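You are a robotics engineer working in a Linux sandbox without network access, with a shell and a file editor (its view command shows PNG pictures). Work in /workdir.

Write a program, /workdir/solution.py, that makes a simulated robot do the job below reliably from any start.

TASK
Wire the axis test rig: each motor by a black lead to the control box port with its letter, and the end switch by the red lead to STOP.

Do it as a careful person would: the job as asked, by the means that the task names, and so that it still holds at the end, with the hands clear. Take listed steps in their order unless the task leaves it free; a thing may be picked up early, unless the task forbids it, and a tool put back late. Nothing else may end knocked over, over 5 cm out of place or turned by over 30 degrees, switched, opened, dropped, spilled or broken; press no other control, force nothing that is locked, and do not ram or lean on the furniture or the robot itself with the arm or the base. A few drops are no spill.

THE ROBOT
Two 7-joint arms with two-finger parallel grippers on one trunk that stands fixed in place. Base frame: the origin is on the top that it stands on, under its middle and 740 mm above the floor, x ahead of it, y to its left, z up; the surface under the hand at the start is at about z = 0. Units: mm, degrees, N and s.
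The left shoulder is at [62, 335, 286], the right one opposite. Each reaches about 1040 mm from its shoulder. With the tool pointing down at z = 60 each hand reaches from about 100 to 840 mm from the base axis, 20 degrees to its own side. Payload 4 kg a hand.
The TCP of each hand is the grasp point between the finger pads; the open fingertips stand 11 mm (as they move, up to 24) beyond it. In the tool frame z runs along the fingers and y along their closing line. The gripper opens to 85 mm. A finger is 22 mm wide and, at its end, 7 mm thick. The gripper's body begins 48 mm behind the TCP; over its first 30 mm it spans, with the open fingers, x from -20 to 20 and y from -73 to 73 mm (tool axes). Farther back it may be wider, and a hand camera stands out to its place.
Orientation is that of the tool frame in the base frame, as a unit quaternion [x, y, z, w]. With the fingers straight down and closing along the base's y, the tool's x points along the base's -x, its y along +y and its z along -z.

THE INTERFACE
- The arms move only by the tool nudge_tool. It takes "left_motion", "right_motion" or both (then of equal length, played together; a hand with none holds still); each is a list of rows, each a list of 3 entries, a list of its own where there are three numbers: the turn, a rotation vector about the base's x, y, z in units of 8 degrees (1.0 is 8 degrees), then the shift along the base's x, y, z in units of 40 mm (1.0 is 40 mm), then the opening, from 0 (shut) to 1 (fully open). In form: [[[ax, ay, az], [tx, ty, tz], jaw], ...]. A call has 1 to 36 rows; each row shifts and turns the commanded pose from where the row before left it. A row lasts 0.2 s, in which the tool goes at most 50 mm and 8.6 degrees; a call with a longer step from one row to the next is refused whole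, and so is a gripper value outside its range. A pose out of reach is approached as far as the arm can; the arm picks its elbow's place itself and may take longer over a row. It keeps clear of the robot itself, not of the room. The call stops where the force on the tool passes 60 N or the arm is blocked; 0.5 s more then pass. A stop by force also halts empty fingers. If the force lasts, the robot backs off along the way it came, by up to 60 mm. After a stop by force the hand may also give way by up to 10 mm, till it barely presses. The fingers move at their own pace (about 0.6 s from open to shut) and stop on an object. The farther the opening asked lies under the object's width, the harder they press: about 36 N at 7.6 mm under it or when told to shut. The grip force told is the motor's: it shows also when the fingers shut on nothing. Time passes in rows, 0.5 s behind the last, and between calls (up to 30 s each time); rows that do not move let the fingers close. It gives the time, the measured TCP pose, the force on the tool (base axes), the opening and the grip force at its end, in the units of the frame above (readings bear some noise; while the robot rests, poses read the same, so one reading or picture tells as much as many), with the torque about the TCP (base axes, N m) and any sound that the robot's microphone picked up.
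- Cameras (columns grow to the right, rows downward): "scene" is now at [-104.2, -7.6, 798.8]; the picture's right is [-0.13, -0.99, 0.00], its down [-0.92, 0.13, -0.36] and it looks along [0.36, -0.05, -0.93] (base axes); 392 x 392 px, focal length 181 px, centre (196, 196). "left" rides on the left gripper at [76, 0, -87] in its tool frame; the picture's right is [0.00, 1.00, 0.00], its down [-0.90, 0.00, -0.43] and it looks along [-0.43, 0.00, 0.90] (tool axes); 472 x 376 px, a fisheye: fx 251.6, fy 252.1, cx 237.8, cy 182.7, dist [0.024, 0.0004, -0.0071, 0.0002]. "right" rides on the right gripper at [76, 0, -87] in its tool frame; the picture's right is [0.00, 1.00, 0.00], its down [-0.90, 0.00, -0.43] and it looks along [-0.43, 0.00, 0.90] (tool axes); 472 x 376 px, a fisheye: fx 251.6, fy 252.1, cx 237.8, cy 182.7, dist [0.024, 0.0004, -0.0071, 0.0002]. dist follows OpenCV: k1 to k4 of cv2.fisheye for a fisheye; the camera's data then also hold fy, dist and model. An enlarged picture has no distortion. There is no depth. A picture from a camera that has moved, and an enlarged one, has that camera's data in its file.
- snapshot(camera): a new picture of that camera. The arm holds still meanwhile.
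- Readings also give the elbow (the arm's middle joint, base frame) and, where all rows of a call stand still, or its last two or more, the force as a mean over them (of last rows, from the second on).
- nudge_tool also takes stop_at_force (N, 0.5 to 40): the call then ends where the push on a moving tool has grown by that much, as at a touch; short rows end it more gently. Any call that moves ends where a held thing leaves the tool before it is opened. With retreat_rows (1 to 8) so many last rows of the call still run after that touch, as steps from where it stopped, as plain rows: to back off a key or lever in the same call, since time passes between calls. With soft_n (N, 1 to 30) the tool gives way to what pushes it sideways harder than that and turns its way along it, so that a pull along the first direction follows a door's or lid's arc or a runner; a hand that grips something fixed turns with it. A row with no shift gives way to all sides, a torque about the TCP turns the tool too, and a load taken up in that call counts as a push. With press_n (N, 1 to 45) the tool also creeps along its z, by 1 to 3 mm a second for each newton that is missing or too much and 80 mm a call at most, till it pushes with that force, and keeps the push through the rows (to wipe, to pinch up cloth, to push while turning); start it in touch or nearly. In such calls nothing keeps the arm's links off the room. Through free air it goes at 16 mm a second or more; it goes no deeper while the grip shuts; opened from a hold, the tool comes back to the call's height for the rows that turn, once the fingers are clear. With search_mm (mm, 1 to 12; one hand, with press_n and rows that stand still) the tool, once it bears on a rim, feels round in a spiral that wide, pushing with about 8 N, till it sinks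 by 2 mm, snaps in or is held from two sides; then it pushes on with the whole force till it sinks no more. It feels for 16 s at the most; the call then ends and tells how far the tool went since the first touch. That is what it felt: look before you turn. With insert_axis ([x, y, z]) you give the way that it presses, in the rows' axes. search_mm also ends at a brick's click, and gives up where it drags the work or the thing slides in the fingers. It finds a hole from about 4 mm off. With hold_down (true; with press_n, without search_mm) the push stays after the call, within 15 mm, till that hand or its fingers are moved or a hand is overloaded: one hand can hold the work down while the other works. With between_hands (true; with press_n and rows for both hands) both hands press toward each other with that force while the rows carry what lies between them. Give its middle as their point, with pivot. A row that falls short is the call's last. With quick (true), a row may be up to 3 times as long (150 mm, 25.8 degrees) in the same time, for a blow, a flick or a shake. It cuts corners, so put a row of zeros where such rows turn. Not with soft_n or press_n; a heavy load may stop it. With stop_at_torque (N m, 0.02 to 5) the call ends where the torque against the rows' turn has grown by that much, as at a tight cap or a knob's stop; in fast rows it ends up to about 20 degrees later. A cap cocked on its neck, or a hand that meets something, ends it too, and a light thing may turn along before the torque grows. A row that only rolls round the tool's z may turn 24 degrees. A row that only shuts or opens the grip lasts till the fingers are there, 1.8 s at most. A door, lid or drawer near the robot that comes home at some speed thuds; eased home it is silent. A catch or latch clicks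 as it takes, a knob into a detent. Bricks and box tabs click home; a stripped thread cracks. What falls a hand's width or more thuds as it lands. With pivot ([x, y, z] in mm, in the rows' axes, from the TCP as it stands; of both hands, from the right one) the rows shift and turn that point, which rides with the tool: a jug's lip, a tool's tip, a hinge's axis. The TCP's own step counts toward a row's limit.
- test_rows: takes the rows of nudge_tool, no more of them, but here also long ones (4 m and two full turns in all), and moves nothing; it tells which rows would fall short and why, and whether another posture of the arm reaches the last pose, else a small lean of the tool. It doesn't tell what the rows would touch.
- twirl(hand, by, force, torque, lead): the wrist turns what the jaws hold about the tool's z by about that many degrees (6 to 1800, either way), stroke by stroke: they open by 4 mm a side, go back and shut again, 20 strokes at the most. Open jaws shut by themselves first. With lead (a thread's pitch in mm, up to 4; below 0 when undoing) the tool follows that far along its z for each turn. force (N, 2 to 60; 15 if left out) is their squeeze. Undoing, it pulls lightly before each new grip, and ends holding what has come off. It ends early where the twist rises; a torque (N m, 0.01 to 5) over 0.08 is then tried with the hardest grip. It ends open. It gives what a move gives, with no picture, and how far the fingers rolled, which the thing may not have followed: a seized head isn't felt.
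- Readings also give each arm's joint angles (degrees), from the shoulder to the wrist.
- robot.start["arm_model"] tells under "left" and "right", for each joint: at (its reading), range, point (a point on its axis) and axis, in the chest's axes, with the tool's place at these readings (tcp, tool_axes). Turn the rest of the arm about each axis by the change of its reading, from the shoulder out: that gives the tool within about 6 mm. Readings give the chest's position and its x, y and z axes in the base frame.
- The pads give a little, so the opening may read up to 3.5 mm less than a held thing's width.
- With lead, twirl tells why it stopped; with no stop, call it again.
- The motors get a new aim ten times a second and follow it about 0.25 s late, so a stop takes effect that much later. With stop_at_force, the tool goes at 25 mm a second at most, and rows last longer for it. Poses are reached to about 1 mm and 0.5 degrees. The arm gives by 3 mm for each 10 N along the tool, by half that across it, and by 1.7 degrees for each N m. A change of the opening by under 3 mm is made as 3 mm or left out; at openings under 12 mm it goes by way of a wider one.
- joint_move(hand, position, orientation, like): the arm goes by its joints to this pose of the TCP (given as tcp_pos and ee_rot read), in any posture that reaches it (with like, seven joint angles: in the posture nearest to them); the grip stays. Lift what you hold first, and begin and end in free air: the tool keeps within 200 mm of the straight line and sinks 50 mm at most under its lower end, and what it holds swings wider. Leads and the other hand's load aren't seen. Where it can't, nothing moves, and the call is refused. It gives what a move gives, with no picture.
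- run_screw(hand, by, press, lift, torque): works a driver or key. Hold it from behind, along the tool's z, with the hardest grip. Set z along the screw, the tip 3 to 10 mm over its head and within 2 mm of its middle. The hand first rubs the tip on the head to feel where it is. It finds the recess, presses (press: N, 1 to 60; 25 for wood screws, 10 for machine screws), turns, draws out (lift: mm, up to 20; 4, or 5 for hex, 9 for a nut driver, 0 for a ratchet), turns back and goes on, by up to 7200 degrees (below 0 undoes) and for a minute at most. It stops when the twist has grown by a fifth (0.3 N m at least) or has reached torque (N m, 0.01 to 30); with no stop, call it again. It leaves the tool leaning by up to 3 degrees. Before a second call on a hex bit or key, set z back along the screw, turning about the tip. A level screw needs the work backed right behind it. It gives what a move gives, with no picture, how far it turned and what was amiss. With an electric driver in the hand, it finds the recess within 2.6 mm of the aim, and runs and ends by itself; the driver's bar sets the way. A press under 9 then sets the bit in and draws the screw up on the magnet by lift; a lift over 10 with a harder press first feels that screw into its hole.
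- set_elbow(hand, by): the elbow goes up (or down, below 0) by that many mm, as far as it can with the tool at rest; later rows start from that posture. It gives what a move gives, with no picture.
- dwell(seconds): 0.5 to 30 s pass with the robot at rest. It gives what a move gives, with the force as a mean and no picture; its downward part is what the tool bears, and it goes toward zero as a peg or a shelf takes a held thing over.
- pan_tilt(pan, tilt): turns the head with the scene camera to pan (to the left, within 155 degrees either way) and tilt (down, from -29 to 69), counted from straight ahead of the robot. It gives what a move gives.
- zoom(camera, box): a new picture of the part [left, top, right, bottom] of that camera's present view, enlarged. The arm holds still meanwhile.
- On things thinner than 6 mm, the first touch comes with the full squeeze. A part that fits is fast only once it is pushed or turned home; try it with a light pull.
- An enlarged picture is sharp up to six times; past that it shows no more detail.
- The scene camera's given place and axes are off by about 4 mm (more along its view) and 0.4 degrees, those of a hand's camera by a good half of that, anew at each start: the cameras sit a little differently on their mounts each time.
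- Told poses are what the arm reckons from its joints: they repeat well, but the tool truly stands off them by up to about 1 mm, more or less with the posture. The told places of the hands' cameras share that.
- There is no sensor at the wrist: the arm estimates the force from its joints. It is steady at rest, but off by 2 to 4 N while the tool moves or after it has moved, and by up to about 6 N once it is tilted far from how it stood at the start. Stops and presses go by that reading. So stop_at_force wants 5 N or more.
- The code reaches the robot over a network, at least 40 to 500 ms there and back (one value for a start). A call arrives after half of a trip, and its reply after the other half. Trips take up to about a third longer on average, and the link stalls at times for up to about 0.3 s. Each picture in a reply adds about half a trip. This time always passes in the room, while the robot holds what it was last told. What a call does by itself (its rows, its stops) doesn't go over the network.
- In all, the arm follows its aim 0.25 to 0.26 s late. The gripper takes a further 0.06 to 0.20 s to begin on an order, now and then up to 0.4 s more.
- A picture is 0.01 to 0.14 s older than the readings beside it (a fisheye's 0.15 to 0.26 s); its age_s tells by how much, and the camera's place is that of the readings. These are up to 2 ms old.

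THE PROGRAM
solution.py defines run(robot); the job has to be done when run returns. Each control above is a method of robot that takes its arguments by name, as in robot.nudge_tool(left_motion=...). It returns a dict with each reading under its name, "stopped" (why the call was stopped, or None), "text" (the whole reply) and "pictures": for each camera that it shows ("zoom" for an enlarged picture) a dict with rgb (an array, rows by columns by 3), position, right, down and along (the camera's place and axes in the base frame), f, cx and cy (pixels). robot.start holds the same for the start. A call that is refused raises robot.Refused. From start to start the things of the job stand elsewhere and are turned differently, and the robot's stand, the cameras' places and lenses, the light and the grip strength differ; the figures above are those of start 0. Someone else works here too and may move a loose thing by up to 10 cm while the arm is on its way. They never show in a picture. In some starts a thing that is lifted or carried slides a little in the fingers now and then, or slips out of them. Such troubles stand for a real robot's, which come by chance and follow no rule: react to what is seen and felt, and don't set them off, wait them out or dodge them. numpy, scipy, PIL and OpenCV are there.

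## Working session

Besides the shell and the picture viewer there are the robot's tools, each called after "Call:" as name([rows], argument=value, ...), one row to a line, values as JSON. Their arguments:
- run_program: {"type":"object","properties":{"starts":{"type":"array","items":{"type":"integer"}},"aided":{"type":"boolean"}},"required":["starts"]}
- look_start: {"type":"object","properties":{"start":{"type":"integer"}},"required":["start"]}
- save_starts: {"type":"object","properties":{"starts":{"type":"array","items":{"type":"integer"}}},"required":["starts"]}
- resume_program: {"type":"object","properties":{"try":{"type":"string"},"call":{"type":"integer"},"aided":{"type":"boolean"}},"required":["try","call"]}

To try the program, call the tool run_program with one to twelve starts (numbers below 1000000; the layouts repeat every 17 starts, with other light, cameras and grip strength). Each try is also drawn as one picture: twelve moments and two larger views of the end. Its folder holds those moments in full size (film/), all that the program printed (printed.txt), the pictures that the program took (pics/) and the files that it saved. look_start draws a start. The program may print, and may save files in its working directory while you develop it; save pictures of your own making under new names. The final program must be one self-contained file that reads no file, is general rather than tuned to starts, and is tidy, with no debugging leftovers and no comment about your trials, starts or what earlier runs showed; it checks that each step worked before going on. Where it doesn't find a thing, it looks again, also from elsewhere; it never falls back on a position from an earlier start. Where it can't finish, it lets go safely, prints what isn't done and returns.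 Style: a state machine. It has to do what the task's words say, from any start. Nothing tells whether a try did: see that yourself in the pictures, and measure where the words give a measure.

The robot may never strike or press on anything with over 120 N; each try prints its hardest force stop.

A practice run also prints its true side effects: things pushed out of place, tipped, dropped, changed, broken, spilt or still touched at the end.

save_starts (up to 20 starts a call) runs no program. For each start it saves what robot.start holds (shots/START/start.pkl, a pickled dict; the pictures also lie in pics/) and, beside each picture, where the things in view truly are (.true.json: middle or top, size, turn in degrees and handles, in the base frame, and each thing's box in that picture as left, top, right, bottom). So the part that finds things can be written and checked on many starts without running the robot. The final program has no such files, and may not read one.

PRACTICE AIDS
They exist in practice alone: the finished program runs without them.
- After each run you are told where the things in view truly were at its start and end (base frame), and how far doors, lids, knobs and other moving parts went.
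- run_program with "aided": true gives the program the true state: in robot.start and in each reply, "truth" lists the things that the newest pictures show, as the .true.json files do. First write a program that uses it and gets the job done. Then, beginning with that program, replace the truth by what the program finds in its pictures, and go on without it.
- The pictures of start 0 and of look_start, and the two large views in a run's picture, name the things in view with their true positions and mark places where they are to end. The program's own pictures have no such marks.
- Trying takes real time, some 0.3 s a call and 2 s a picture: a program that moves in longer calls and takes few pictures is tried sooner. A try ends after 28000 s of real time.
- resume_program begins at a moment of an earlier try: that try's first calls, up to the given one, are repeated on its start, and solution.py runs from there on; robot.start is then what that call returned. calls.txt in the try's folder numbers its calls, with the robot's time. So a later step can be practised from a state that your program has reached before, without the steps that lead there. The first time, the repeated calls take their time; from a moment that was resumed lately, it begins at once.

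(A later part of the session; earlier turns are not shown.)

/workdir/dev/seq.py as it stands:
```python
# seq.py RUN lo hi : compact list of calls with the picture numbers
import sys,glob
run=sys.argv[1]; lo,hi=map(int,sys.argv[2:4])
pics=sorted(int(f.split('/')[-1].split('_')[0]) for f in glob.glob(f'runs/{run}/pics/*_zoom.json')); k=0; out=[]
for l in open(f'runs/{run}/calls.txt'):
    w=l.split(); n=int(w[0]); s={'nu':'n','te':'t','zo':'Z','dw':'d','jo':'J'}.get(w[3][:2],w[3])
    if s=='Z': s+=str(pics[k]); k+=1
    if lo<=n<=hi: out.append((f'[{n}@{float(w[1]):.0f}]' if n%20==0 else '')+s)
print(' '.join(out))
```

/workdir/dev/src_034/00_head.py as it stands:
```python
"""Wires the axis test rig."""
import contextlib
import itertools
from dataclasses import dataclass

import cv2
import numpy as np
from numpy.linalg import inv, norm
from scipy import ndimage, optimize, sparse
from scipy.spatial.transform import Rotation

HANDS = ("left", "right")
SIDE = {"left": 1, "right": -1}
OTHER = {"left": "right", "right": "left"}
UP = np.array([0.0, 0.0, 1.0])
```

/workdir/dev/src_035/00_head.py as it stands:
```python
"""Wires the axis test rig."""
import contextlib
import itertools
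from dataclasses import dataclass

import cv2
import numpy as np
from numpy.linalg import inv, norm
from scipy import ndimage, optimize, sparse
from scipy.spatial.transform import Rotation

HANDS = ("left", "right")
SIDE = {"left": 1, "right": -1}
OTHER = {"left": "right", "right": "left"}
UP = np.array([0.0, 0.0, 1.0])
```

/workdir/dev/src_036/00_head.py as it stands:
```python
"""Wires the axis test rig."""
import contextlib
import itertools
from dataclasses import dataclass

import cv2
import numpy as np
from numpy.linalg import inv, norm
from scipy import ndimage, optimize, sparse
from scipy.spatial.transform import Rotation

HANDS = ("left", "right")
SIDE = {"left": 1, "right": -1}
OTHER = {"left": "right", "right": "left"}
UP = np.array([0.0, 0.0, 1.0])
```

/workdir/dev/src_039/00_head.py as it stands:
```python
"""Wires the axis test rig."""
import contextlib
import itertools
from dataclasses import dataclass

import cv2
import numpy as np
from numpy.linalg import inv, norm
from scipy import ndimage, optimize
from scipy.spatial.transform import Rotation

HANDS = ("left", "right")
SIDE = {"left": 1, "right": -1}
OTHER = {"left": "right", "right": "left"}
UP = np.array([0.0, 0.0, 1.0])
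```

View /workdir/runs/045_start222/film.png

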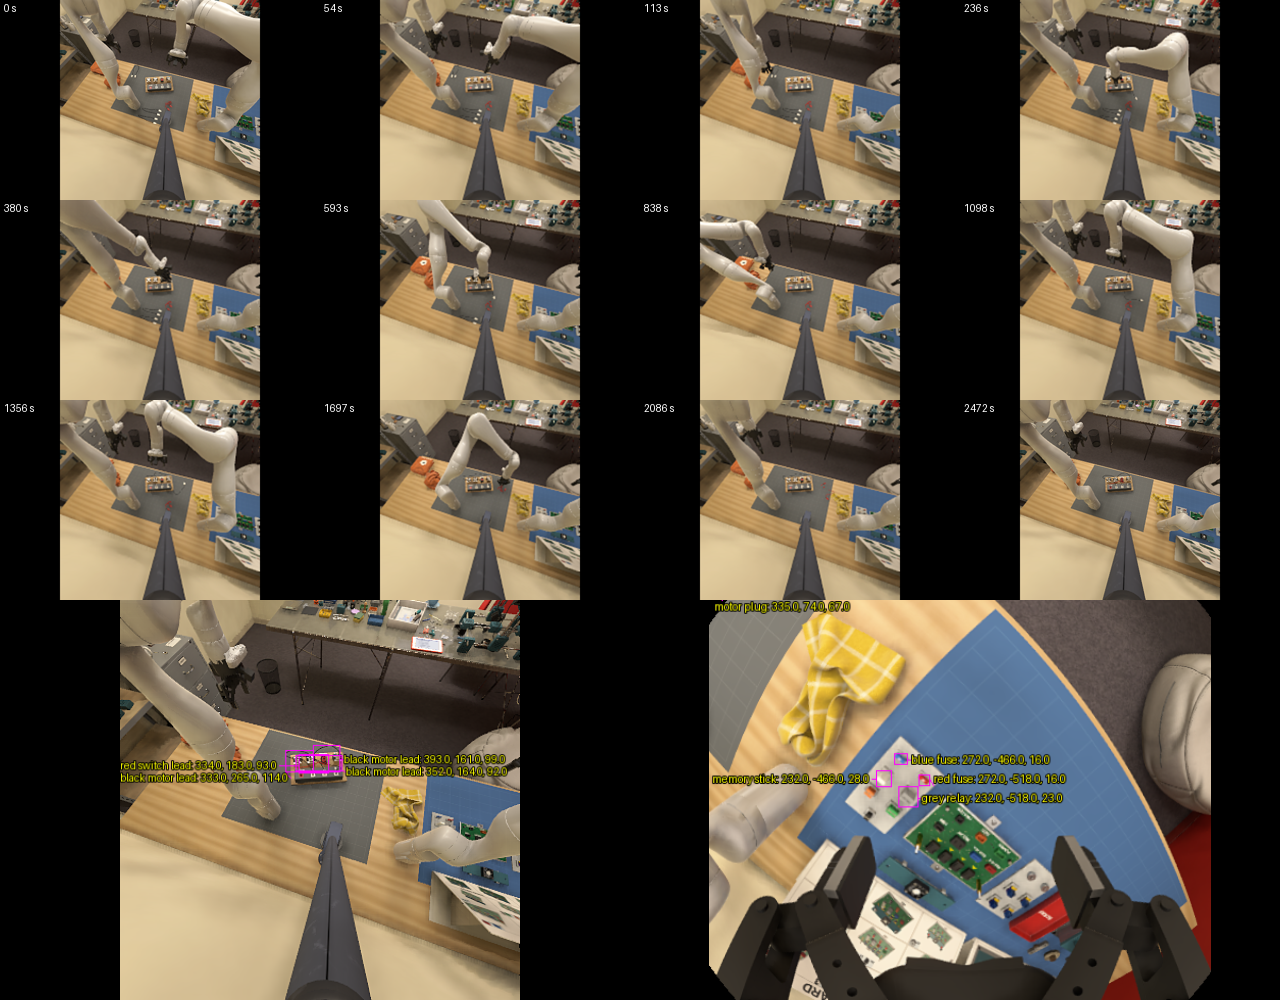

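```bash
cd /workdir && python dev/seq.py 045_start222 0 1200 | fold -w 200 | head -60; python dev/crop.py 045_start222 366 223 75 35 0 2000 330 200
```

```text
t n t n d Z7 Z8 Z9 Z10 Z11 Z12 Z13 t n d Z18 t n d [20@18]Z23 t n J n d Z30 t n d Z35 t n t n d Z43 t n J [40@61]n d Z51 t n d Z56 t n n d Z62 t n d Z67 Z68 Z69 Z70 Z71 [60@87]Z72 t n n d Z79 n d Z83 
n t n t d Z89 n n n n n [80@135]t n t d Z102 n d Z106 n n J d Z112 Z113 n n n n t n [100@188]d Z122 Z123 n t n t n n d Z132 Z133 Z134 Z136 Z137 Z138 t n d Z143 [120@239]Z144 n n d n n n n n n n n n t 
n t n n d Z165 [140@275]Z166 Z167 Z168 Z169 Z170 J n d Z175 n d Z178 n t n n J n t d [160@323]Z189 n n n n n t n n t n d Z202 Z203 n n n n t n [180@366]d Z212 Z213 n t n t n n t n d Z224 Z225 n n d n 
n n [200@406]n n n n t n n t n n t n n t n t n n t n [220@440]t n t n n d Z261 Z262 Z263 Z264 Z265 Z266 J n d Z271 n d Z274 n [240@480]t n t d Z280 n n n n n t n t d Z291 n d Z294 n n [260@534]J d Z30
0 Z301 n n n n t n d Z309 Z310 n t n t n n d [280@566]Z319 Z320 Z321 Z322 Z323 Z324 t n d Z328 Z329 n d n n n n n n n [300@615]n n n n t n J n d Z350 Z351 Z352 Z353 Z354 Z355 J n d Z359 n [320@656]d Z
362 n t n t d Z369 n n n n n t n n J n d Z381 [340@688]Z382 n n n n t n d Z391 Z392 n t n J n t n d Z401 Z402 [360@732]n d n n n n n n n t n J n d Z418 Z419 Z420 Z421 Z422 Z423 [380@775]J n d Z428 n d
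 Z431 n t n t d Z437 n n n n n t n [400@838]n n n n t n t n n J n d Z458 Z459 Z460 Z461 Z462 Z463 t n [420@877]d Z467 n d Z470 n t n t d Z477 n n n n n t n t d [440@935]Z488 n d Z491 n n t n d Z497 Z4
98 n n n n t n d Z506 Z507 [460@973]n t n t n n d Z516 Z517 Z518 Z519 Z520 Z521 t n d Z525 Z526 n n [480@1019]d n n n n n n n t n t n n d Z544 Z545 Z546 Z547 Z548 Z549 [500@1050]Z550 Z551 Z552 Z553 Z5
54 Z555 Z556 t n d Z560 t n d Z564 t n d Z568 t [520@1069]n d Z572 t n t n d Z578 t n d Z582 t n d Z586 t n d [540@1099]Z591 t n d Z595 Z596 Z597 Z598 Z599 Z600 J n d Z604 n d Z607 n t n [560@1135]n J
 n t d Z616 n n n n n t n n J n d Z629 Z630 n [580@1200]n n n t n d Z638 Z639 n t n t n n t n n t n n [600@1263]n n n n n t n t n n J n d Z667 Z668 Z669 Z670 Z671 Z672 Z673 [620@1297]Z674 Z675 Z676 Z6
77 Z678 Z679 t n d Z683 t n d Z687 J n d Z691 t n [640@1322]d Z695 t n t n d Z701 t n d Z705 t n d Z709 J d Z713 t [660@1363]n d Z717 Z718 Z719 Z720 Z721 Z722 t n d Z726 n d Z729 n t n t d [680@1384]Z
735 n n n n n t n n J n d Z747 Z748 n n n n t n [700@1433]d Z757 Z758 n t n t n n t n d Z768 Z769 n n d n n n [720@1471]n n n n n n n t n n t n t n t n n d Z794 Z795 [740@1504]Z797 Z798 Z799 Z800 t n 
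d Z804 n d Z807 n t n t d Z813 n n n [760@1532]n n t n t d Z823 n d Z826 n t n n t n d Z835 n n [780@1626]t n t n J n t n n n n n n t n t n n t n [800@1720]n d Z861 Z862 Z863 Z864 Z865 Z866 t n d Z870
 n d Z873 n t n t d [820@1742]Z879 n n n n n t n t d Z889 n d Z892 n t n n t n [840@1830]d Z901 n t n t n n n n t n t n n t n d Z918 n [860@1863]t n J n t n n n n n n n t n t n n t n n [880@1921]t n t
 n n n n t n t n J n d Z955 Z956 Z957 Z958 Z959 Z960 [900@1981]t n d Z965 n d Z968 n t n t d Z974 n n n n n t n [920@2045]n n n n t n t n n t n n d Z995 Z996 Z997 Z998 Z999 Z1000 t [940@2093]n d Z1005
 n d Z1008 n t n t d Z1014 n n n n n t n t [960@2134]d Z1024 n d Z1027 n n t n d Z1033 Z1034 n n n n t n d Z1042 [980@2170]Z1043 n t n J n d Z1050 Z1051 Z1052 Z1053 Z1054 Z1055 t n n d Z1061 Z1062 n [
1000@2226]d n n n n n n n n t n t n n d Z1079 Z1080 Z1081 Z1082 Z1083 [1020@2257]Z1084 t n d Z1088 n d Z1091 n t n t d Z1097 n n n n n t [1040@2304]n n t n n d Z1110 Z1111 n n n n t n d Z1119 Z1120 n 
t n [1060@2343]t n n t n d Z1131 Z1132 n n n d Z1137 Z1138 n n d n n n [1080@2392]n n t n t n n d Z1153 Z1154 Z1155 Z1156 Z1157 Z1158 Z1159 t n d Z1163 J [1100@2426]d Z1166 t n d Z1170 t n d Z1174 t n
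 t n d Z1180 t n d Z1184 [1120@2456]J d Z1187 t n n d Z1193 t n
35
```

View /workdir/dev/a.png

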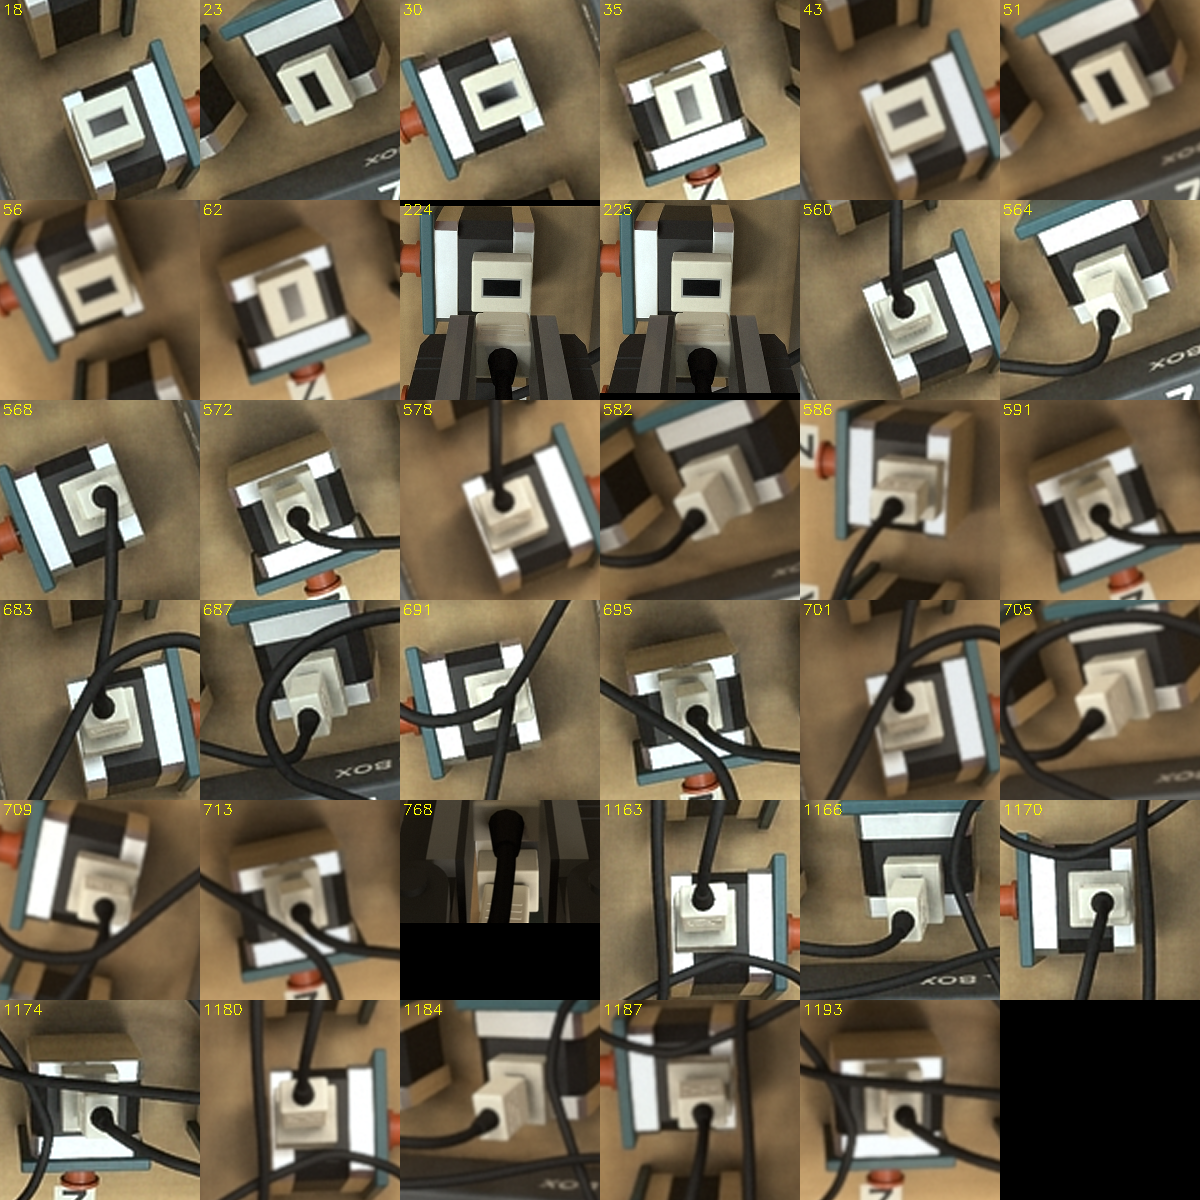

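```bash
cd /workdir && grep -n "def \|^class " src/70_job.py | head -120; sed -n 190,215p runs/045_start222/calls.txt | cut -c1-400
```

```text
16:class Job:
19:    def __init__(self, robot):
41:    def run(self):
61:    def from_head(self):
64:    def overview(self):
69:    def look_from(self, hand, target, radius, distance, yaw, lean):
79:    def closer_overview(self):
89:    def all_round(self, middle, distance, radius=150):
98:    def find_rig(self):
122:    def survey(self):
132:    def look_over(self, pictures=None):
156:    def search(self):
162:    def inspect(self):
177:    def candidates(self):
189:    def tries(self, plug, hands=HANDS):
193:    def plan_pick(self, hand, plug, by_front, tries):
197:    def choose(self):
217:    def find_none(self):
224:    def look_closely(self, hand, plug, tries):
247:    def measure(self):
264:    def stray_grabs(self):
286:    def fetch(self):
318:    def pick_up(self):
344:    def check_grip(self):
349:    def lay_down(self):
374:    def let_go(self, hand, way=step((0, 0, -60))):
383:    def size_up(self):
401:    def trail(self):
411:    def pinch(self):
432:    def pull(self):
457:    def present(self):
467:    def see_held(self, *cameras):
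488:    def doubt(self):
492:    def hand_over(self):
523:    def carry(self):
540:    def aim_plug(self):
559:    def seat(self):
565:    def sweep(self):
576:    def press(self, force, shift=(0, 0, 0), twist=0, **options):
587:    def press_home(self, height, foot, idle):
604:    def holds_fast(self):
614:    def insert(self):
640:    def regrip(self):
655:    def release(self):
668:    def withdraw(self, hand):
688:    def clear_away(self, hand):
694:    def recover(self):
711:    def give_up(self):
721:def run(robot):
190 392.1 s nudge_tool
191 393.2 s dwell
192 393.4 s zoom
193 394.7 s zoom
194 396.2 s nudge_tool
195 397.0 s nudge_tool
196 398.2 s dwell
197 399.5 s nudge_tool
198 402.1 s nudge_tool
199 404.8 s nudge_tool
200 405.6 s nudge_tool
201 406.4 s nudge_tool
202 407.9 s nudge_tool
203 410.2 s nudge_tool
204 410.3 s test_rows
205 411.5 s nudge_tool
206 412.8 s nudge_tool
207 412.9 s test_rows
208 414.4 s nudge_tool
209 415.4 s nudge_tool
210 415.5 s test_rows
211 416.9 s nudge_tool
212 418.0 s nudge_tool
213 418.1 s test_rows
214 423.4 s nudge_tool
215 423.5 s test_rows
```

```bash
cd /workdir && cat src/00_head.py
```

```text
"""Wires the axis test rig: each motor by a black lead to the port with its letter, the end switch by the red
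lead to STOP.

The state machine is the class Job at the end of the file. Its plain course is

    find_rig, then for each plug:
        survey > choose > measure > pick_up > present > hand_over > carry > aim_plug > insert > release
    and at last inspect.

One hand picks a plug up and gives it to the other, which holds it from behind and presses it home. A lead
goes into its port first. If it is crumpled, it is pulled straight beforehand (size_up, trail, pinch, pull).
A step that does not work raises Setback; recover then frees the hands, and the work goes on from a new look.
"""
import contextlib
import itertools
from dataclasses import dataclass

import cv2
import numpy as np
from numpy.linalg import inv, norm
from scipy import ndimage, optimize
from scipy.spatial.transform import Rotation

HANDS = ("left", "right")
SIDE = {"left": 1, "right": -1}
OTHER = {"left": "right", "right": "left"}
UP = np.array([0.0, 0.0, 1.0])
```

```bash
cd /workdir && sed -n 1,60p src/70_job.py; sed -n 155,176p src/70_job.py; sed -n 520,730p src/70_job.py
```

```text
# ---------------------------------------------------------------- the job

MOST_SETBACKS = 40
MOST_ROUNDS = 22  # how often the work on one plug may be begun
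MOST_MISSES = 5  # pushes at a socket, before the plug is laid down and taken anew
# Pushes (N), each with a twist of the plug (degrees); they are tried in turn until it snaps home.
PUSHES = ((18, 0), (25, 0), (25, 3), (25, -6), (25, 9), (25, -12), (25, 6), (32, 0), (39, 0), (45, 0))
GIVE = 0.15  # mm that the arm yields to each newton across the tool; along it, twice that
ON_RIM = 6.7  # a lightly pressed plug that stands higher than this has not found its slot
# How far a plug may have shifted and turned in the fingers since it was last seen.
UNMOVED, NUDGED, SLID = (0.3, 0.3, 0.3, 0.5, 0.5, 0.5), (2.5, 1.5, 2.5, 3, 8, 3), (8, 2, 8, 4, 40, 8)


class Job:
    """The state machine: each state is a method that returns the next one."""

    def __init__(self, robot):
        self.troubles = (Setback, robot.Refused, ValueError)  # the last: a fit or a choice had nothing to go on
        self.mover = Mover(robot)
        self.eyes = Eyes(robot, self.mover)
        self.rig = self.table = self.planner = None
        self.pairs = []  # ports with the sockets that they are to be wired to
        self.pair = ()  # the two in work
        self.target = self.anchor = None  # the socket to fill, and where the lead's other end is seated
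        self.loose = []  # the plugs of the target's colour that lie about
        self.strangers = []  # those that lay there before the lead in work was laid out
        self.landing = None  # where that lead's free plug was laid
        self.muddle = 0  # while two leads are half plugged in: tries left at finding the right plug by its cord
        self.hang = HANG  # how far that plug hung below the other
        self.sights = None  # the pictures of a search, once there has been one in this round
        self.pick = self.grip = self.pulled = self.posture = self.way = self.slot = None
        self.phantoms = []  # what looked like a plug from afar but not from near
        self.shunned = []  # places where picking went wrong, and with which hand
        self.setbacks = self.stuck = 0
        self.rounds = self.tugs = self.doubts = self.misses = self.sweeps = self.pulls = 0  # with the plug in work
        self.crumpled = CRUMPLED  # lowered with each try at straightening its lead
        self.chance = np.random.default_rng(0)

    def run(self):
        state = self.find_rig
        while state and self.setbacks <= MOST_SETBACKS and self.rounds <= MOST_ROUNDS:
            dbg("STATE", state.__name__)
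            try:
                state = state()
            except self.troubles as why:
                print(f"{state.__name__}: {why}")
                self.setbacks += 1
                self.tugs += bool(self.grip and self.mover.now["stopped"])
                state = self.recover
        if state:
            self.give_up()
        undone = sum(not socket.filled for pair in self.pairs for socket in pair)
        print("All leads are wired." if self.pairs and not undone else
              f"Not done: {undone} plugs are not in their sockets." if self.pairs else
              "Not done: the rig and its letters could not be made out.")

    # -- looking


    def search(self):
        """Looks for the plugs again, from close by."""
        self.sights = self.closer_overview() if self.anchor is None else self.all_round(self.anchor.point, 330, 250)
        self.loose = Table(self.sights, self.rig, self.mover).plugs(self.target.colour)
        return self.choose

    def inspect(self):
        """Looks whether every plug is still in its socket."""
        pictures = self.all_round(apply(self.rig.pose, (0, 0, 55)), 330)
        show(pictures)
        emptied, self.mover.pops = self.rig.emptied(pictures, self.mover.pops), 0
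        for socket in emptied:
            socket.filled = False
        if emptied:
            halves = [port for port, part in self.pairs if port.filled != part.filled and port.colour == "white"]
            self.muddle = 5 * (len(halves) > 1)
            raise Setback("a plug has come out of its socket")
        return None if all(socket.filled for pair in self.pairs for socket in pair) else self.look_over

    # -- picking


    # -- plugging in

    def carry(self):
        mover, hand = self.mover, self.grip.hand
        if self.anchor is None:
            self.strangers = self.loose + Table(self.from_head(), self.rig, mover).plugs(self.grip.colour)
            self.planner.drops = self.table.drops(self.rig.at(self.target), self.hang) + [
                (worth - 0.6, drop) for worth, drop in self.planner.drops]
        for way, drop in self.planner.carries(hand, mover.tool(hand), self.grip.plug)[:10]:
            if mover.in_reach(hand, np.concatenate([way, moved(way[-1:], -HOVER * UP)])):
                self.way = way
                mover.follow(hand, way, 25, GUARD)
                if self.anchor is None:
                    self.landing = drop * [1, 1, 0]
                    dbg("DROP", drop)
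                self.misses = self.sweeps = 0
                return self.aim_plug
        raise Setback("the arm can't take the plug to the socket")

    def aim_plug(self):
        """Lines the plug up with the slot, as the hand's own camera sees both."""
        hand = self.grip.hand
        if not self.see_held(hand) and self.misses:
            raise self.doubt()
        socket = self.rig.at(self.target)
        picture = self.eyes.take(hand, socket[:3, 3], 40)
        pixel = find_slot(picture, socket, self.target.colour, 11)
        dbg("SLOTSCORE", slot_scores(picture, socket, self.target.colour, (2, 2))[0].max())
        if pixel is not None:
            ray = picture.ray(pixel)
            found = picture.eye + ray * (socket[2, 3] - picture.eye[2]) / ray[2]
            dbg("SLOT", found - socket[:3, 3])
            socket[:3, 3] = found
        show([picture] * (pixel is None))
        self.slot = socket
        return self.sweep if pixel is None and self.sweeps < 2 + 2 * self.misses else self.insert

    @property
    def seat(self):
        """The tool pose at which the held plug would be home."""
        tool = self.mover.tool(self.grip.hand)
        hover = min(hover_poses(self.slot, self.grip.plug), key=lambda T: norm(turn_between(T, tool)))
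        return moved(hover, -HOVER * UP)

    def sweep(self):
        """Wipes the plug's tip across the socket, to push aside a cord that lies on it."""
        mover, hand = self.mover, self.grip.hand
        way = 21 * self.seat[:3, :3] @ heading((0, 180, 90, 270)[self.sweeps % 4] + 45 * (self.sweeps // 4))
        self.sweeps += 1
        low = moved(self.seat, (TONGUE + 1.5) * UP)
        mover.follow(hand, [moved(low, 20 * UP - way)], 10, GUARD)
        mover.attempt(hand, [moved(low, -way), moved(low, way)], 4, 5)
        mover.follow(hand, [moved(mover.tool(hand), 20 * UP), moved(self.seat, HOVER * UP)], 10, GUARD)
        return self.aim_plug

    def press(self, force, shift=(0, 0, 0), twist=0, **options):
        """Presses the held plug down, with a shift sideways and a twist; gives how high it then stands."""
        hand = self.grip.hand
        count = max(4, abs(twist))
        rows = [[[0, 0, twist / 8 / count], [shift[0] / 40 / count, shift[1] / 40 / count, 0], 0]] * count
        if twist:
            options["pivot"] = (self.mover.tool(hand)[:3, :3] @ self.grip.frame[:3, 3]).tolist()
        self.mover.send(hand, rows + [[[0, 0, 0], [0, 0, 0], 0]] * 6, press_n=force, insert_axis=[0, 0, -1], **options)
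        dbg("PUSH", force, twist, "search_mm" in options, (inv(self.seat) @ self.mover.tool(hand))[:3, 3], "snap" in self.mover.now["text"])
        return self.mover.tool(hand)[2, 3] - self.seat[2, 3]

    def press_home(self, height, foot, idle):
        """Presses harder and harder until the plug snaps home, then takes the load off; gives its height.

        Under the push the arm also gives sideways, which would cock the plug; that is steered out.
        A plug that sticks all the same is twisted a little to and fro."""
        mover, hand = self.mover, self.grip.hand
        for push, twist in PUSHES:
            if mover.snaps or height < -3.5 or (push > 25 and height > min(ON_RIM - 2 + self.misses, ON_RIM)):
                break
            drift = (mover.tool(hand) - foot) @ self.grip.frame[:, 3] - GIVE * np.r_[mover.force(hand) - idle, 0]
            height = self.press(push, np.clip(-drift, -1.5, 1.5).tolist(), twist)
        for _ in range(4):
            load = (mover.force(hand) - idle)[2]
            if load > 5:
                mover.send(hand, [[[0, 0, 0], [0, 0, 2 * GIVE * load / 40], 0]])
        return height

    def holds_fast(self):
        """Tries to lift the plug with a light pull; tells whether it stayed in the slot."""
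        mover, hand = self.mover, self.grip.hand
        before = mover.tool(hand)
        mover.attempt(hand, [moved(self.seat, HOVER * UP)], 2.5, GUARD)
        if (mover.tool(hand) - before)[2, 3] > 5 or before[2, 3] - self.seat[2, 3] > ON_RIM - 2:
            return False
        mover.attempt(hand, [before], 2.5)
        return True

    def insert(self):
        """Feels the plug into the slot and presses it home."""
        mover, hand = self.mover, self.grip.hand
        start = moved(self.seat, (TONGUE + 4) * UP)
        mover.follow(hand, [start], 10, GUARD)
        mover.settle(hand, start)
        mover.rest()
        idle, mover.snaps = mover.force(hand), 0
        dbg("START", (inv(self.seat) @ mover.tool(hand))[:3, 3], turn_between(self.seat, mover.tool(hand)))
        mover.attempt(hand, [self.seat], 5, 6)
        dbg("TOUCH", (inv(self.seat) @ mover.tool(hand))[:3, 3])
        foot = mover.tool(hand)
        height = self.press(12)
        if not mover.snaps and height > ON_RIM:
            height = self.press(18, search_mm=3.5)
            foot = mover.tool(hand)
        height = self.press_home(height, foot, idle)
        if mover.snaps:
            return self.release
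        if self.holds_fast():
            return self.regrip
        self.misses += 1
        if self.misses >= MOST_MISSES or height < -3.5:
            raise Setback("the plug does not go in")
        return self.aim_plug

    def regrip(self):
        """Takes a fresh, upright hold of a plug that sticks in its slot, and presses it again."""
        mover, hand, roll = self.mover, self.grip.hand, self.grip.roll
        self.grip = rear_grip(hand, self.grip.colour, inv(TAKEN), roll)
        mover.set_jaw(hand, 28)
        mover.attempt(hand, [moved(self.seat, 2 * UP)], 3, GUARD)
        mover.rest()
        idle = mover.force(hand)
        mover.set_jaw(hand, 0)
        self.check_grip()
        self.press_home(2, mover.tool(hand), idle)
        if mover.snaps or self.holds_fast():
            return self.release
        raise Setback("the plug does not go in")

    def release(self):
        """Lets go of the seated plug and slips the hand sideways out of the cord's arch."""
        mover, hand = self.mover, self.grip.hand
        self.target.filled, self.grip, self.way = True, None, None
        self.shunned.clear()
        self.rounds, self.tugs, self.doubts, self.crumpled = 0, 0, 0, CRUMPLED
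        mover.set_jaw(hand, 28)
        aside, out = side_path(mover.tool(hand))
        away = 0 if self.anchor is None else 35 * unit((aside[:3, 3] - self.anchor.point) * [1, 1, 0])
        mover.attempt(hand, [aside, moved(out, away)], 4, 7)
        self.withdraw(hand)
        return self.survey

    def withdraw(self, hand):
        """Raises a hand. Where a cord has hooked over a knuckle, the hand sinks until it is slack and backs
        out of the loop with that knuckle lowered; it tries each side in turn."""
        mover = self.mover
        if mover.back_off(hand, 6):
            return
        slack = moved(mover.tool(hand), -15 * UP)
        dbg("SNAG", slack[:3, 3])
        for angle in (90, 270, 180, 0, 135, 225, 45, 315):
            way = unit(slack[:3, :3] @ heading(angle) * [1, 1, 0])
            outs = [slack @ step(turn=lean * np.cross(way, UP) @ slack[:3, :3]) for lean in (25, 0)]
            mover.attempt(hand, [slack], 5, 7)
            out = mover.freest(hand, [moved(T, length * way + 15 * UP) for length in (110, 70) for T in outs])
            free = mover.attempt(hand, [out], 5, 6)
            dbg("OUT", angle, free, (mover.tool(hand) - slack)[:3, 3], turn_between(slack, mover.tool(hand)), mover.pops)
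            if free and mover.back_off(hand, 6):
                return
        mover.attempt(hand, [slack, slack @ step(turn=(0, 0, self.chance.choice((-90, 90))))], 5, 6)
        raise Setback(f"the {hand} hand is caught in a cord")

    def clear_away(self, hand):
        if self.mover.jaw[hand] < 1:
            self.let_go(hand)
        self.withdraw(hand)
        self.mover.park(hand)

    def recover(self):
        """Gets the hands free after a setback. A plug that is still held is laid down, or else let go."""
        mover = self.mover
        self.stuck += 1
        if self.grip and self.way is not None:
            mover.retrace(self.grip.hand, self.way)
        if self.grip and self.stuck > 3:
            tool = mover.tool(self.grip.hand)
            mover.attempt(self.grip.hand, [moved(tool, UP * min(0, 130 - tool[2, 3]))], 5, 6)
        if self.grip and (self.stuck > 3 or mover.width(self.grip.hand) < THICK - 2.5):
            self.grip = None
        self.way = None
        for hand in HANDS:
            if not (self.grip and self.grip.hand == hand):
                self.clear_away(hand)
        return self.lay_down if self.grip else self.survey if self.rig else self.find_rig

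    def give_up(self):
        """Lays down what is held and takes the hands away."""
        with contextlib.suppress(*self.troubles):
            if self.recover() == self.lay_down:
                self.lay_down()
        for hand in HANDS:
            with contextlib.suppress(*self.troubles):
                self.clear_away(hand)


def run(robot):
    Job(robot).run()
```

```bash
cd /workdir && cat src/50_rig.py
```

```text
# ---------------------------------------------------------------- the rig
# In the rig's frame x runs along the row of ports and y points from the motors to the control box.

RIG_HALF = np.array([150.0, 95.0, 34.0])
PORTS = np.array([[x, 67.0, 56.0] for x in (-90, -30, 30, 90)])
PART_ROW = {"white": np.array([0, -19.0, 68.0]), "red": np.array([0, -29.0, 50.0])}
PORT_LETTER, PART_LETTER = (39.0, 56.0), (-83.5, 12.0)  # y and z of the letters
SLOT = {"white": (6.6, 13.6), "red": (6.6, 10.6)}
FINE = 1 / 3  # mm in a cell of a close view


@dataclass(eq=False)
class Socket:
    colour: str
    spot: np.ndarray
    filled: bool = False


def find_box(pictures):
    """The rig's pose and the place of the red port in its row, from pictures of the whole table."""
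    view = TopView(pictures, TABLE_MIDDLE + PORTS[0, 2] * UP, TABLE_HALF, 2)
    size = (int(18 / view.pitch),) * 2
    white, red = (cv2.blur(view.marks[colour], size) for colour in ("white", "red"))
    turns = np.array([step(turn=(0, 0, yaw)) for yaw in np.arange(0, 360, 1.0)])
    gaps = (PORTS[1:] + PORTS[:-1]) / 2
    motors = np.linspace([-125, -30, 0], [125, -30, 0], 20)
    best = 0.25, None, None
    for cell in peaks(red, 20 / view.pitch, 0.3)[:40]:
        for k in range(len(PORTS)):
            ports, between, row = (view.at(white, view.points[cell] + apply(turns, spots - PORTS[k]))
                                   for spots in (np.delete(PORTS, k, 0), gaps, motors))
            score = ports.min(1) + 0.3 * ports.mean(1) - between.max(1) + row.mean(1) - 0.3
            if score.max() > best[0]:
                T = turns[score.argmax()]
                best = score.max(), moved(T, (view.points[cell] - apply(T, PORTS[k])) * [1, 1, 0]), k
    return best[1:]


def slot_scores(picture, T, colour, reach):
    """How well a slot shows at each cell round pose T, and those cells' places."""
    x, y = np.meshgrid(np.arange(-8, 8.1, FINE), np.arange(-10, 10.1, FINE))
    outside = np.maximum(np.abs(x) - SLOT[colour][0] / 2, np.abs(y) - SLOT[colour][1] / 2)
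    patch = picture.sample(grid(T, reach[0] + 8, reach[1] + 10, FINE))
    warmth = patch[..., 0] - 0.8 * patch[..., 2]
    scores = cv2.matchTemplate(warmth, ramp(outside, -0.8, 0.8).astype(np.float32), cv2.TM_CCOEFF_NORMED)
    points = grid(T, *reach, FINE)
    return scores * picture.sees(points, margin=10), points


def find_slot(picture, T, colour, reach):
    """The pixel of the middle of the slot that lies near pose T, if it shows clearly."""
    scores, points = slot_scores(picture, T, colour, (reach, reach))
    top = scores > scores.max() - 0.04
    if scores.max() < 0.85 or top.sum() != top[1:-1, 1:-1].sum():
        return None
    return picture.project(np.average(points[top], axis=0, weights=scores[top] - scores.max() + 0.04))


def miss(picture, socket, pixel, rig_pose):
    """By how many mm a slot that was seen at a pixel is off its place."""
    point = apply(rig_pose, socket.spot)
    return (picture.project(point) - pixel) * norm(point - picture.eye) / picture.f


def letter_shape(picture, T, bright):
    """The letter at pose T, cut out and brought to one size."""
    points = grid(T, 11, 11, FINE)
    if not picture.sees(points[::6, ::6]).all():
        return None
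    grey = picture.sample(points).mean(-1)
    low, high = np.percentile(grey[15:-15, 15:-15], (4, 96))
    ink = ramp(grey, low, high) if bright else 1 - ramp(grey, low, high)
    labels, count = ndimage.label(ink > 0.62)
    rim = np.r_[labels[0], labels[-1], labels[:, 0], labels[:, -1]]
    sizes = np.where(np.isin(np.arange(count + 1), np.r_[0, rim]), 0, np.bincount(labels.ravel()))
    cut = ndimage.find_objects(labels)[sizes.argmax() - 1] if sizes.max() * FINE ** 2 > 20 else None
    if cut is None or min(ink[cut].shape) * FINE < 7:
        return None
    shape = cv2.GaussianBlur(cv2.resize(ink[cut], (24, 24)), (0, 0), 1)
    return unit((shape - shape.mean()).ravel())


class Rig:
    """Where the rig and its sockets are."""

    def __init__(self, T, red_port):
        self.pose = self.glimpse = T  # as measured, and as the head saw it then
        self.ports = [Socket("red" if k == red_port else "white", spot.copy()) for k, spot in enumerate(PORTS)]
        self.parts = []
        self.bare = None  # pictures of it without leads, and its pose in them

    @property
    def body(self):
        return self.pose @ step((0, 0, RIG_HALF[2])), RIG_HALF

    @property
    def solids(self):
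        """Boxes round the board, the control box, the motors, the switch and the seated plugs."""
        boxes = [((0, 0, 6), (150, 95, 6)), ((0, 56, 28), (123, 30, 28))]
        boxes += [((x, -31, z / 2), (23, 25, z / 2)) for x, _, z in (socket.spot for socket in self.parts)]
        boxes += [(socket.spot + 15 * UP, (7, 9, 15)) for socket in self.ports + self.parts if socket.filled]
        return [(self.pose @ step(middle), np.array(half)) for middle, half in boxes]

    def at(self, socket):
        return self.pose @ step(socket.spot)

    def sightings(self, pictures, reach):
        found = [(picture, socket, find_slot(picture, self.at(socket), socket.colour, reach))
                 for picture in pictures for socket in self.ports + self.parts if not socket.filled]
        return [sighting for sighting in found if sighting[2] is not None]

    def find_parts(self, pictures):
        """Finds the sockets of the three motors and the switch along their rows."""
        self.parts = []
        for colour, count in (("white", 3), ("red", 1)):
            row = self.pose @ step(PART_ROW[colour])
            scores = np.sort([slot_scores(picture, row, colour, (140, 6))[0] for picture in pictures], axis=0)
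            spots = grid(step(PART_ROW[colour]), 140, 6, FINE)
            cells = peaks(scores[len(pictures) // 2:].mean(0), 30 / FINE, 0.7)[:count]
            self.parts += [Socket(colour, spots[cell]) for cell in cells]
        return len(self.parts) == len(self.ports)

    def calibrate(self, pictures, fixes, reach):
        """Fits the rig's pose, its sockets and the cameras' mounts to the slots in many pictures."""
        seen = self.sightings(pictures, reach)
        if len(seen) < (8 if fixes else 3):
            return False
        start, spots = self.pose, np.reshape([socket.spot for socket in self.parts], (-1, 3))
        # For each camera: the error of its mount, and that of the arm which carries it.
        errors = [[4, 4, 6] + [0.4] * 3 + [0.01] * 6 if camera == "scene" else
                  [2.5] * 3 + [0.25] * 3 + [0.8] * 3 + [0.15] * 3 for camera in fixes]
        spread = np.r_[30, 30, 3, 10, np.ravel(errors), [3] * spots.size]

        def misses(scaled):
            rig, cameras, shifts = np.split(scaled * spread, [4, 4 + np.size(errors)])
            self.pose = start @ step(rig[:3], (0, 0, rig[3]))
            for socket, spot in zip(self.parts, spots + shifts.reshape(-1, 3)):
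                socket.spot = spot
            poses = {}
            for camera, (mount, arm) in zip(fixes, cameras.reshape(-1, 2, 2, 3)):
                fixes[camera], poses[camera] = step(*mount), self.pose @ step(*arm)
            off = [miss(*sighting, poses.get(sighting[0].camera, self.pose)) for sighting in seen]
            return np.r_[np.ravel(off) / 0.4, scaled]

        best = optimize.least_squares(misses, np.zeros(len(spread)), loss="soft_l1", ftol=1e-4).x
        return np.median(np.abs(misses(best))) < 2

    def emptied(self, pictures, count):
        """The sockets that were filled and now show their slots; if they are fewer than count, also
        those whose plugs show least."""
        def shows(socket):
            T = self.at(socket) @ pose(0.5 * UP, -UP, heading(0))
            return np.mean([fit_plug([picture], socket.colour, T, (1, 1, 0.5, 1, 1, 1), 2.5).score
                            for picture in pictures]) - 0.15 * (socket.colour == "red")

        filled = [socket for socket in self.ports + self.parts if socket.filled]
        found = [socket for socket in filled
                 if any(find_slot(picture, self.at(socket), socket.colour, 3) is not None for picture in pictures)]
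        if len(found) < count:
            found += sorted((socket for socket in filled if socket not in found), key=shows)[:count - len(found)]
        return found

    def stands_at(self, T):
        return any(norm((T - known)[:2, 3]) < 9 and norm(turn_between(T, known)) < 3.5
                   for known in (self.pose, self.glimpse))

    def find_again(self, T, pictures):
        """Measures the pose anew: from the old one if the open slots still show there, else from a glimpse."""
        before, count = self.pose, len(self.sightings(pictures, 12))
        self.pose = self.glimpse = T
        if count >= max(3, 0.8 * len(self.sightings(pictures, 12))):
            self.pose = before
        self.calibrate(pictures, {}, 12)

    def pairs(self, pictures):
        """Each port with the socket that its letter or colour names: the motors by their span, then the switch."""
        def shapes(socket, place, bright):
            T = self.pose @ step((socket.spot[0], *place))
            found = (letter_shape(picture, T, bright) for picture in pictures)
            return [shape for shape in found if shape is not None]

        ports, motors = ([s for s in row if s.colour == "white"] for row in (self.ports, self.parts))
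        letters = [shapes(s, PORT_LETTER, True) for s in ports], [shapes(s, PART_LETTER, False) for s in motors]
        if not all(letters[0] + letters[1]):
            return []
        alike = np.array([[np.median(np.inner(a, b)) for b in letters[1]] for a in letters[0]])
        order = alike.argmax(1)
        if len(set(order)) < len(motors) or alike.max(1).min() < 0.7:
            return []
        found = sorted(zip(ports, (motors[k] for k in order)), key=lambda pair: norm(pair[0].spot - pair[1].spot))
        return found + [tuple(s for s in self.ports + self.parts if s.colour == "red")]
```

```bash
cd /workdir && sed -n 120,155p src/70_job.py; grep -n "snaps\|pops" src/*.py | head -30; sed -n '/def back_off/,/^    def [a-z_]*(/p' src/30_motion.py; python dev/crop.py 045_start222 366 223 76 18 1160 2000 330 400
```

```text
        return self.survey

    def survey(self):
        """Makes sure that the rig stands where it stood."""
        pictures = self.overview()
        T, _ = find_box(pictures)
        dbg("BOX", T is not None and ((T - self.rig.pose)[:2, 3], turn_between(T, self.rig.pose)[2]))
        show(pictures[3:5] if self.rig.pose[1, 3] < 0 else pictures[4:6])
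        if T is not None and not self.rig.stands_at(T):
            return self.find_rig
        return self.look_over(pictures)

    def look_over(self, pictures=None):
        """Looks over the table and chooses the next socket."""
        pictures = pictures or self.overview()
        self.mover.things, self.stuck = [self.rig.body], 0
        self.table = Table(pictures, self.rig, self.mover)
        open_pairs = [pair for pair in self.pairs if not all(socket.filled for socket in pair)]
        if self.mover.pops or not open_pairs:
            return self.inspect
        if sum(socket.filled for socket in self.pair) != 1:
            self.pair = max(open_pairs, key=lambda pair: any(socket.filled for socket in pair))
            self.landing = self.rig.at(min(self.pair, key=lambda socket: socket.filled))[:3, 3]
        self.target, other = sorted(self.pair, key=lambda socket: socket.filled)
        self.rounds += 1
        socket = self.rig.at(self.target)
        if other.filled:
            reach = max(min(TETHER, self.hang + 45) - 10 * self.tugs, norm(self.target.spot - other.spot) + 20, 190)
            self.anchor, drops = Anchor(apply(self.rig.at(other), (BODY + BOOT + 10) * UP), reach), [(0, None)]
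        else:
            self.anchor, drops = None, self.table.drops(socket, HANG)
        self.planner = Planner(self.mover, socket, self.anchor, drops)
        self.loose, self.sights = self.table.plugs(self.target.colour), None
        dbg("TARGET", self.target.spot, drops)
        return self.choose

src/30_motion.py:25:        self.snaps = self.pops = 0  # plugs heard of late to go home, and to come out
src/30_motion.py:126:        self.snaps += heard.count("snap")
src/30_motion.py:127:        self.pops += heard.count("pop")
src/57_held.py:98:            np.c_[best - reach, best + reach], x0=best, popsize=250 // len(spread), maxiter=60, tol=0.002, seed=0,
src/70_job.py:8:# Pushes (N), each with a twist of the plug (degrees); they are tried in turn until it snaps home.
src/70_job.py:138:        if self.mover.pops or not open_pairs:
src/70_job.py:166:        emptied, self.mover.pops = self.rig.emptied(pictures, self.mover.pops), 0
src/70_job.py:588:        """Presses harder and harder until the plug snaps home, then takes the load off; gives its height.
src/70_job.py:594:            if mover.snaps or height < -3.5 or (push > 25 and height > min(ON_RIM - 2 + self.misses, ON_RIM)):
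src/70_job.py:621:        idle, mover.snaps = mover.force(hand), 0
src/70_job.py:627:        if not mover.snaps and height > ON_RIM:
src/70_job.py:631:        if mover.snaps:
src/70_job.py:651:        if mover.snaps or self.holds_fast():
src/70_job.py:682:            dbg("OUT", angle, free, (mover.tool(hand) - slack)[:3, 3], turn_between(slack, mover.tool(hand)), mover.pops)
    def back_off(self, hand, guard=GUARD):
        """Raises a hand to the height for travel; tells whether it got there without catching on anything."""
        start = self.tool(hand)
        if start[2, 3] > TRAVEL_HEIGHT - 5:
            return True
        return self.attempt(hand, [self.freest(hand, self.ways_up(start))], 5, guard) or not self.now["stopped"]

    def best_way(self, hand, plan, counts, judge=lambda paths: 0):
8
```

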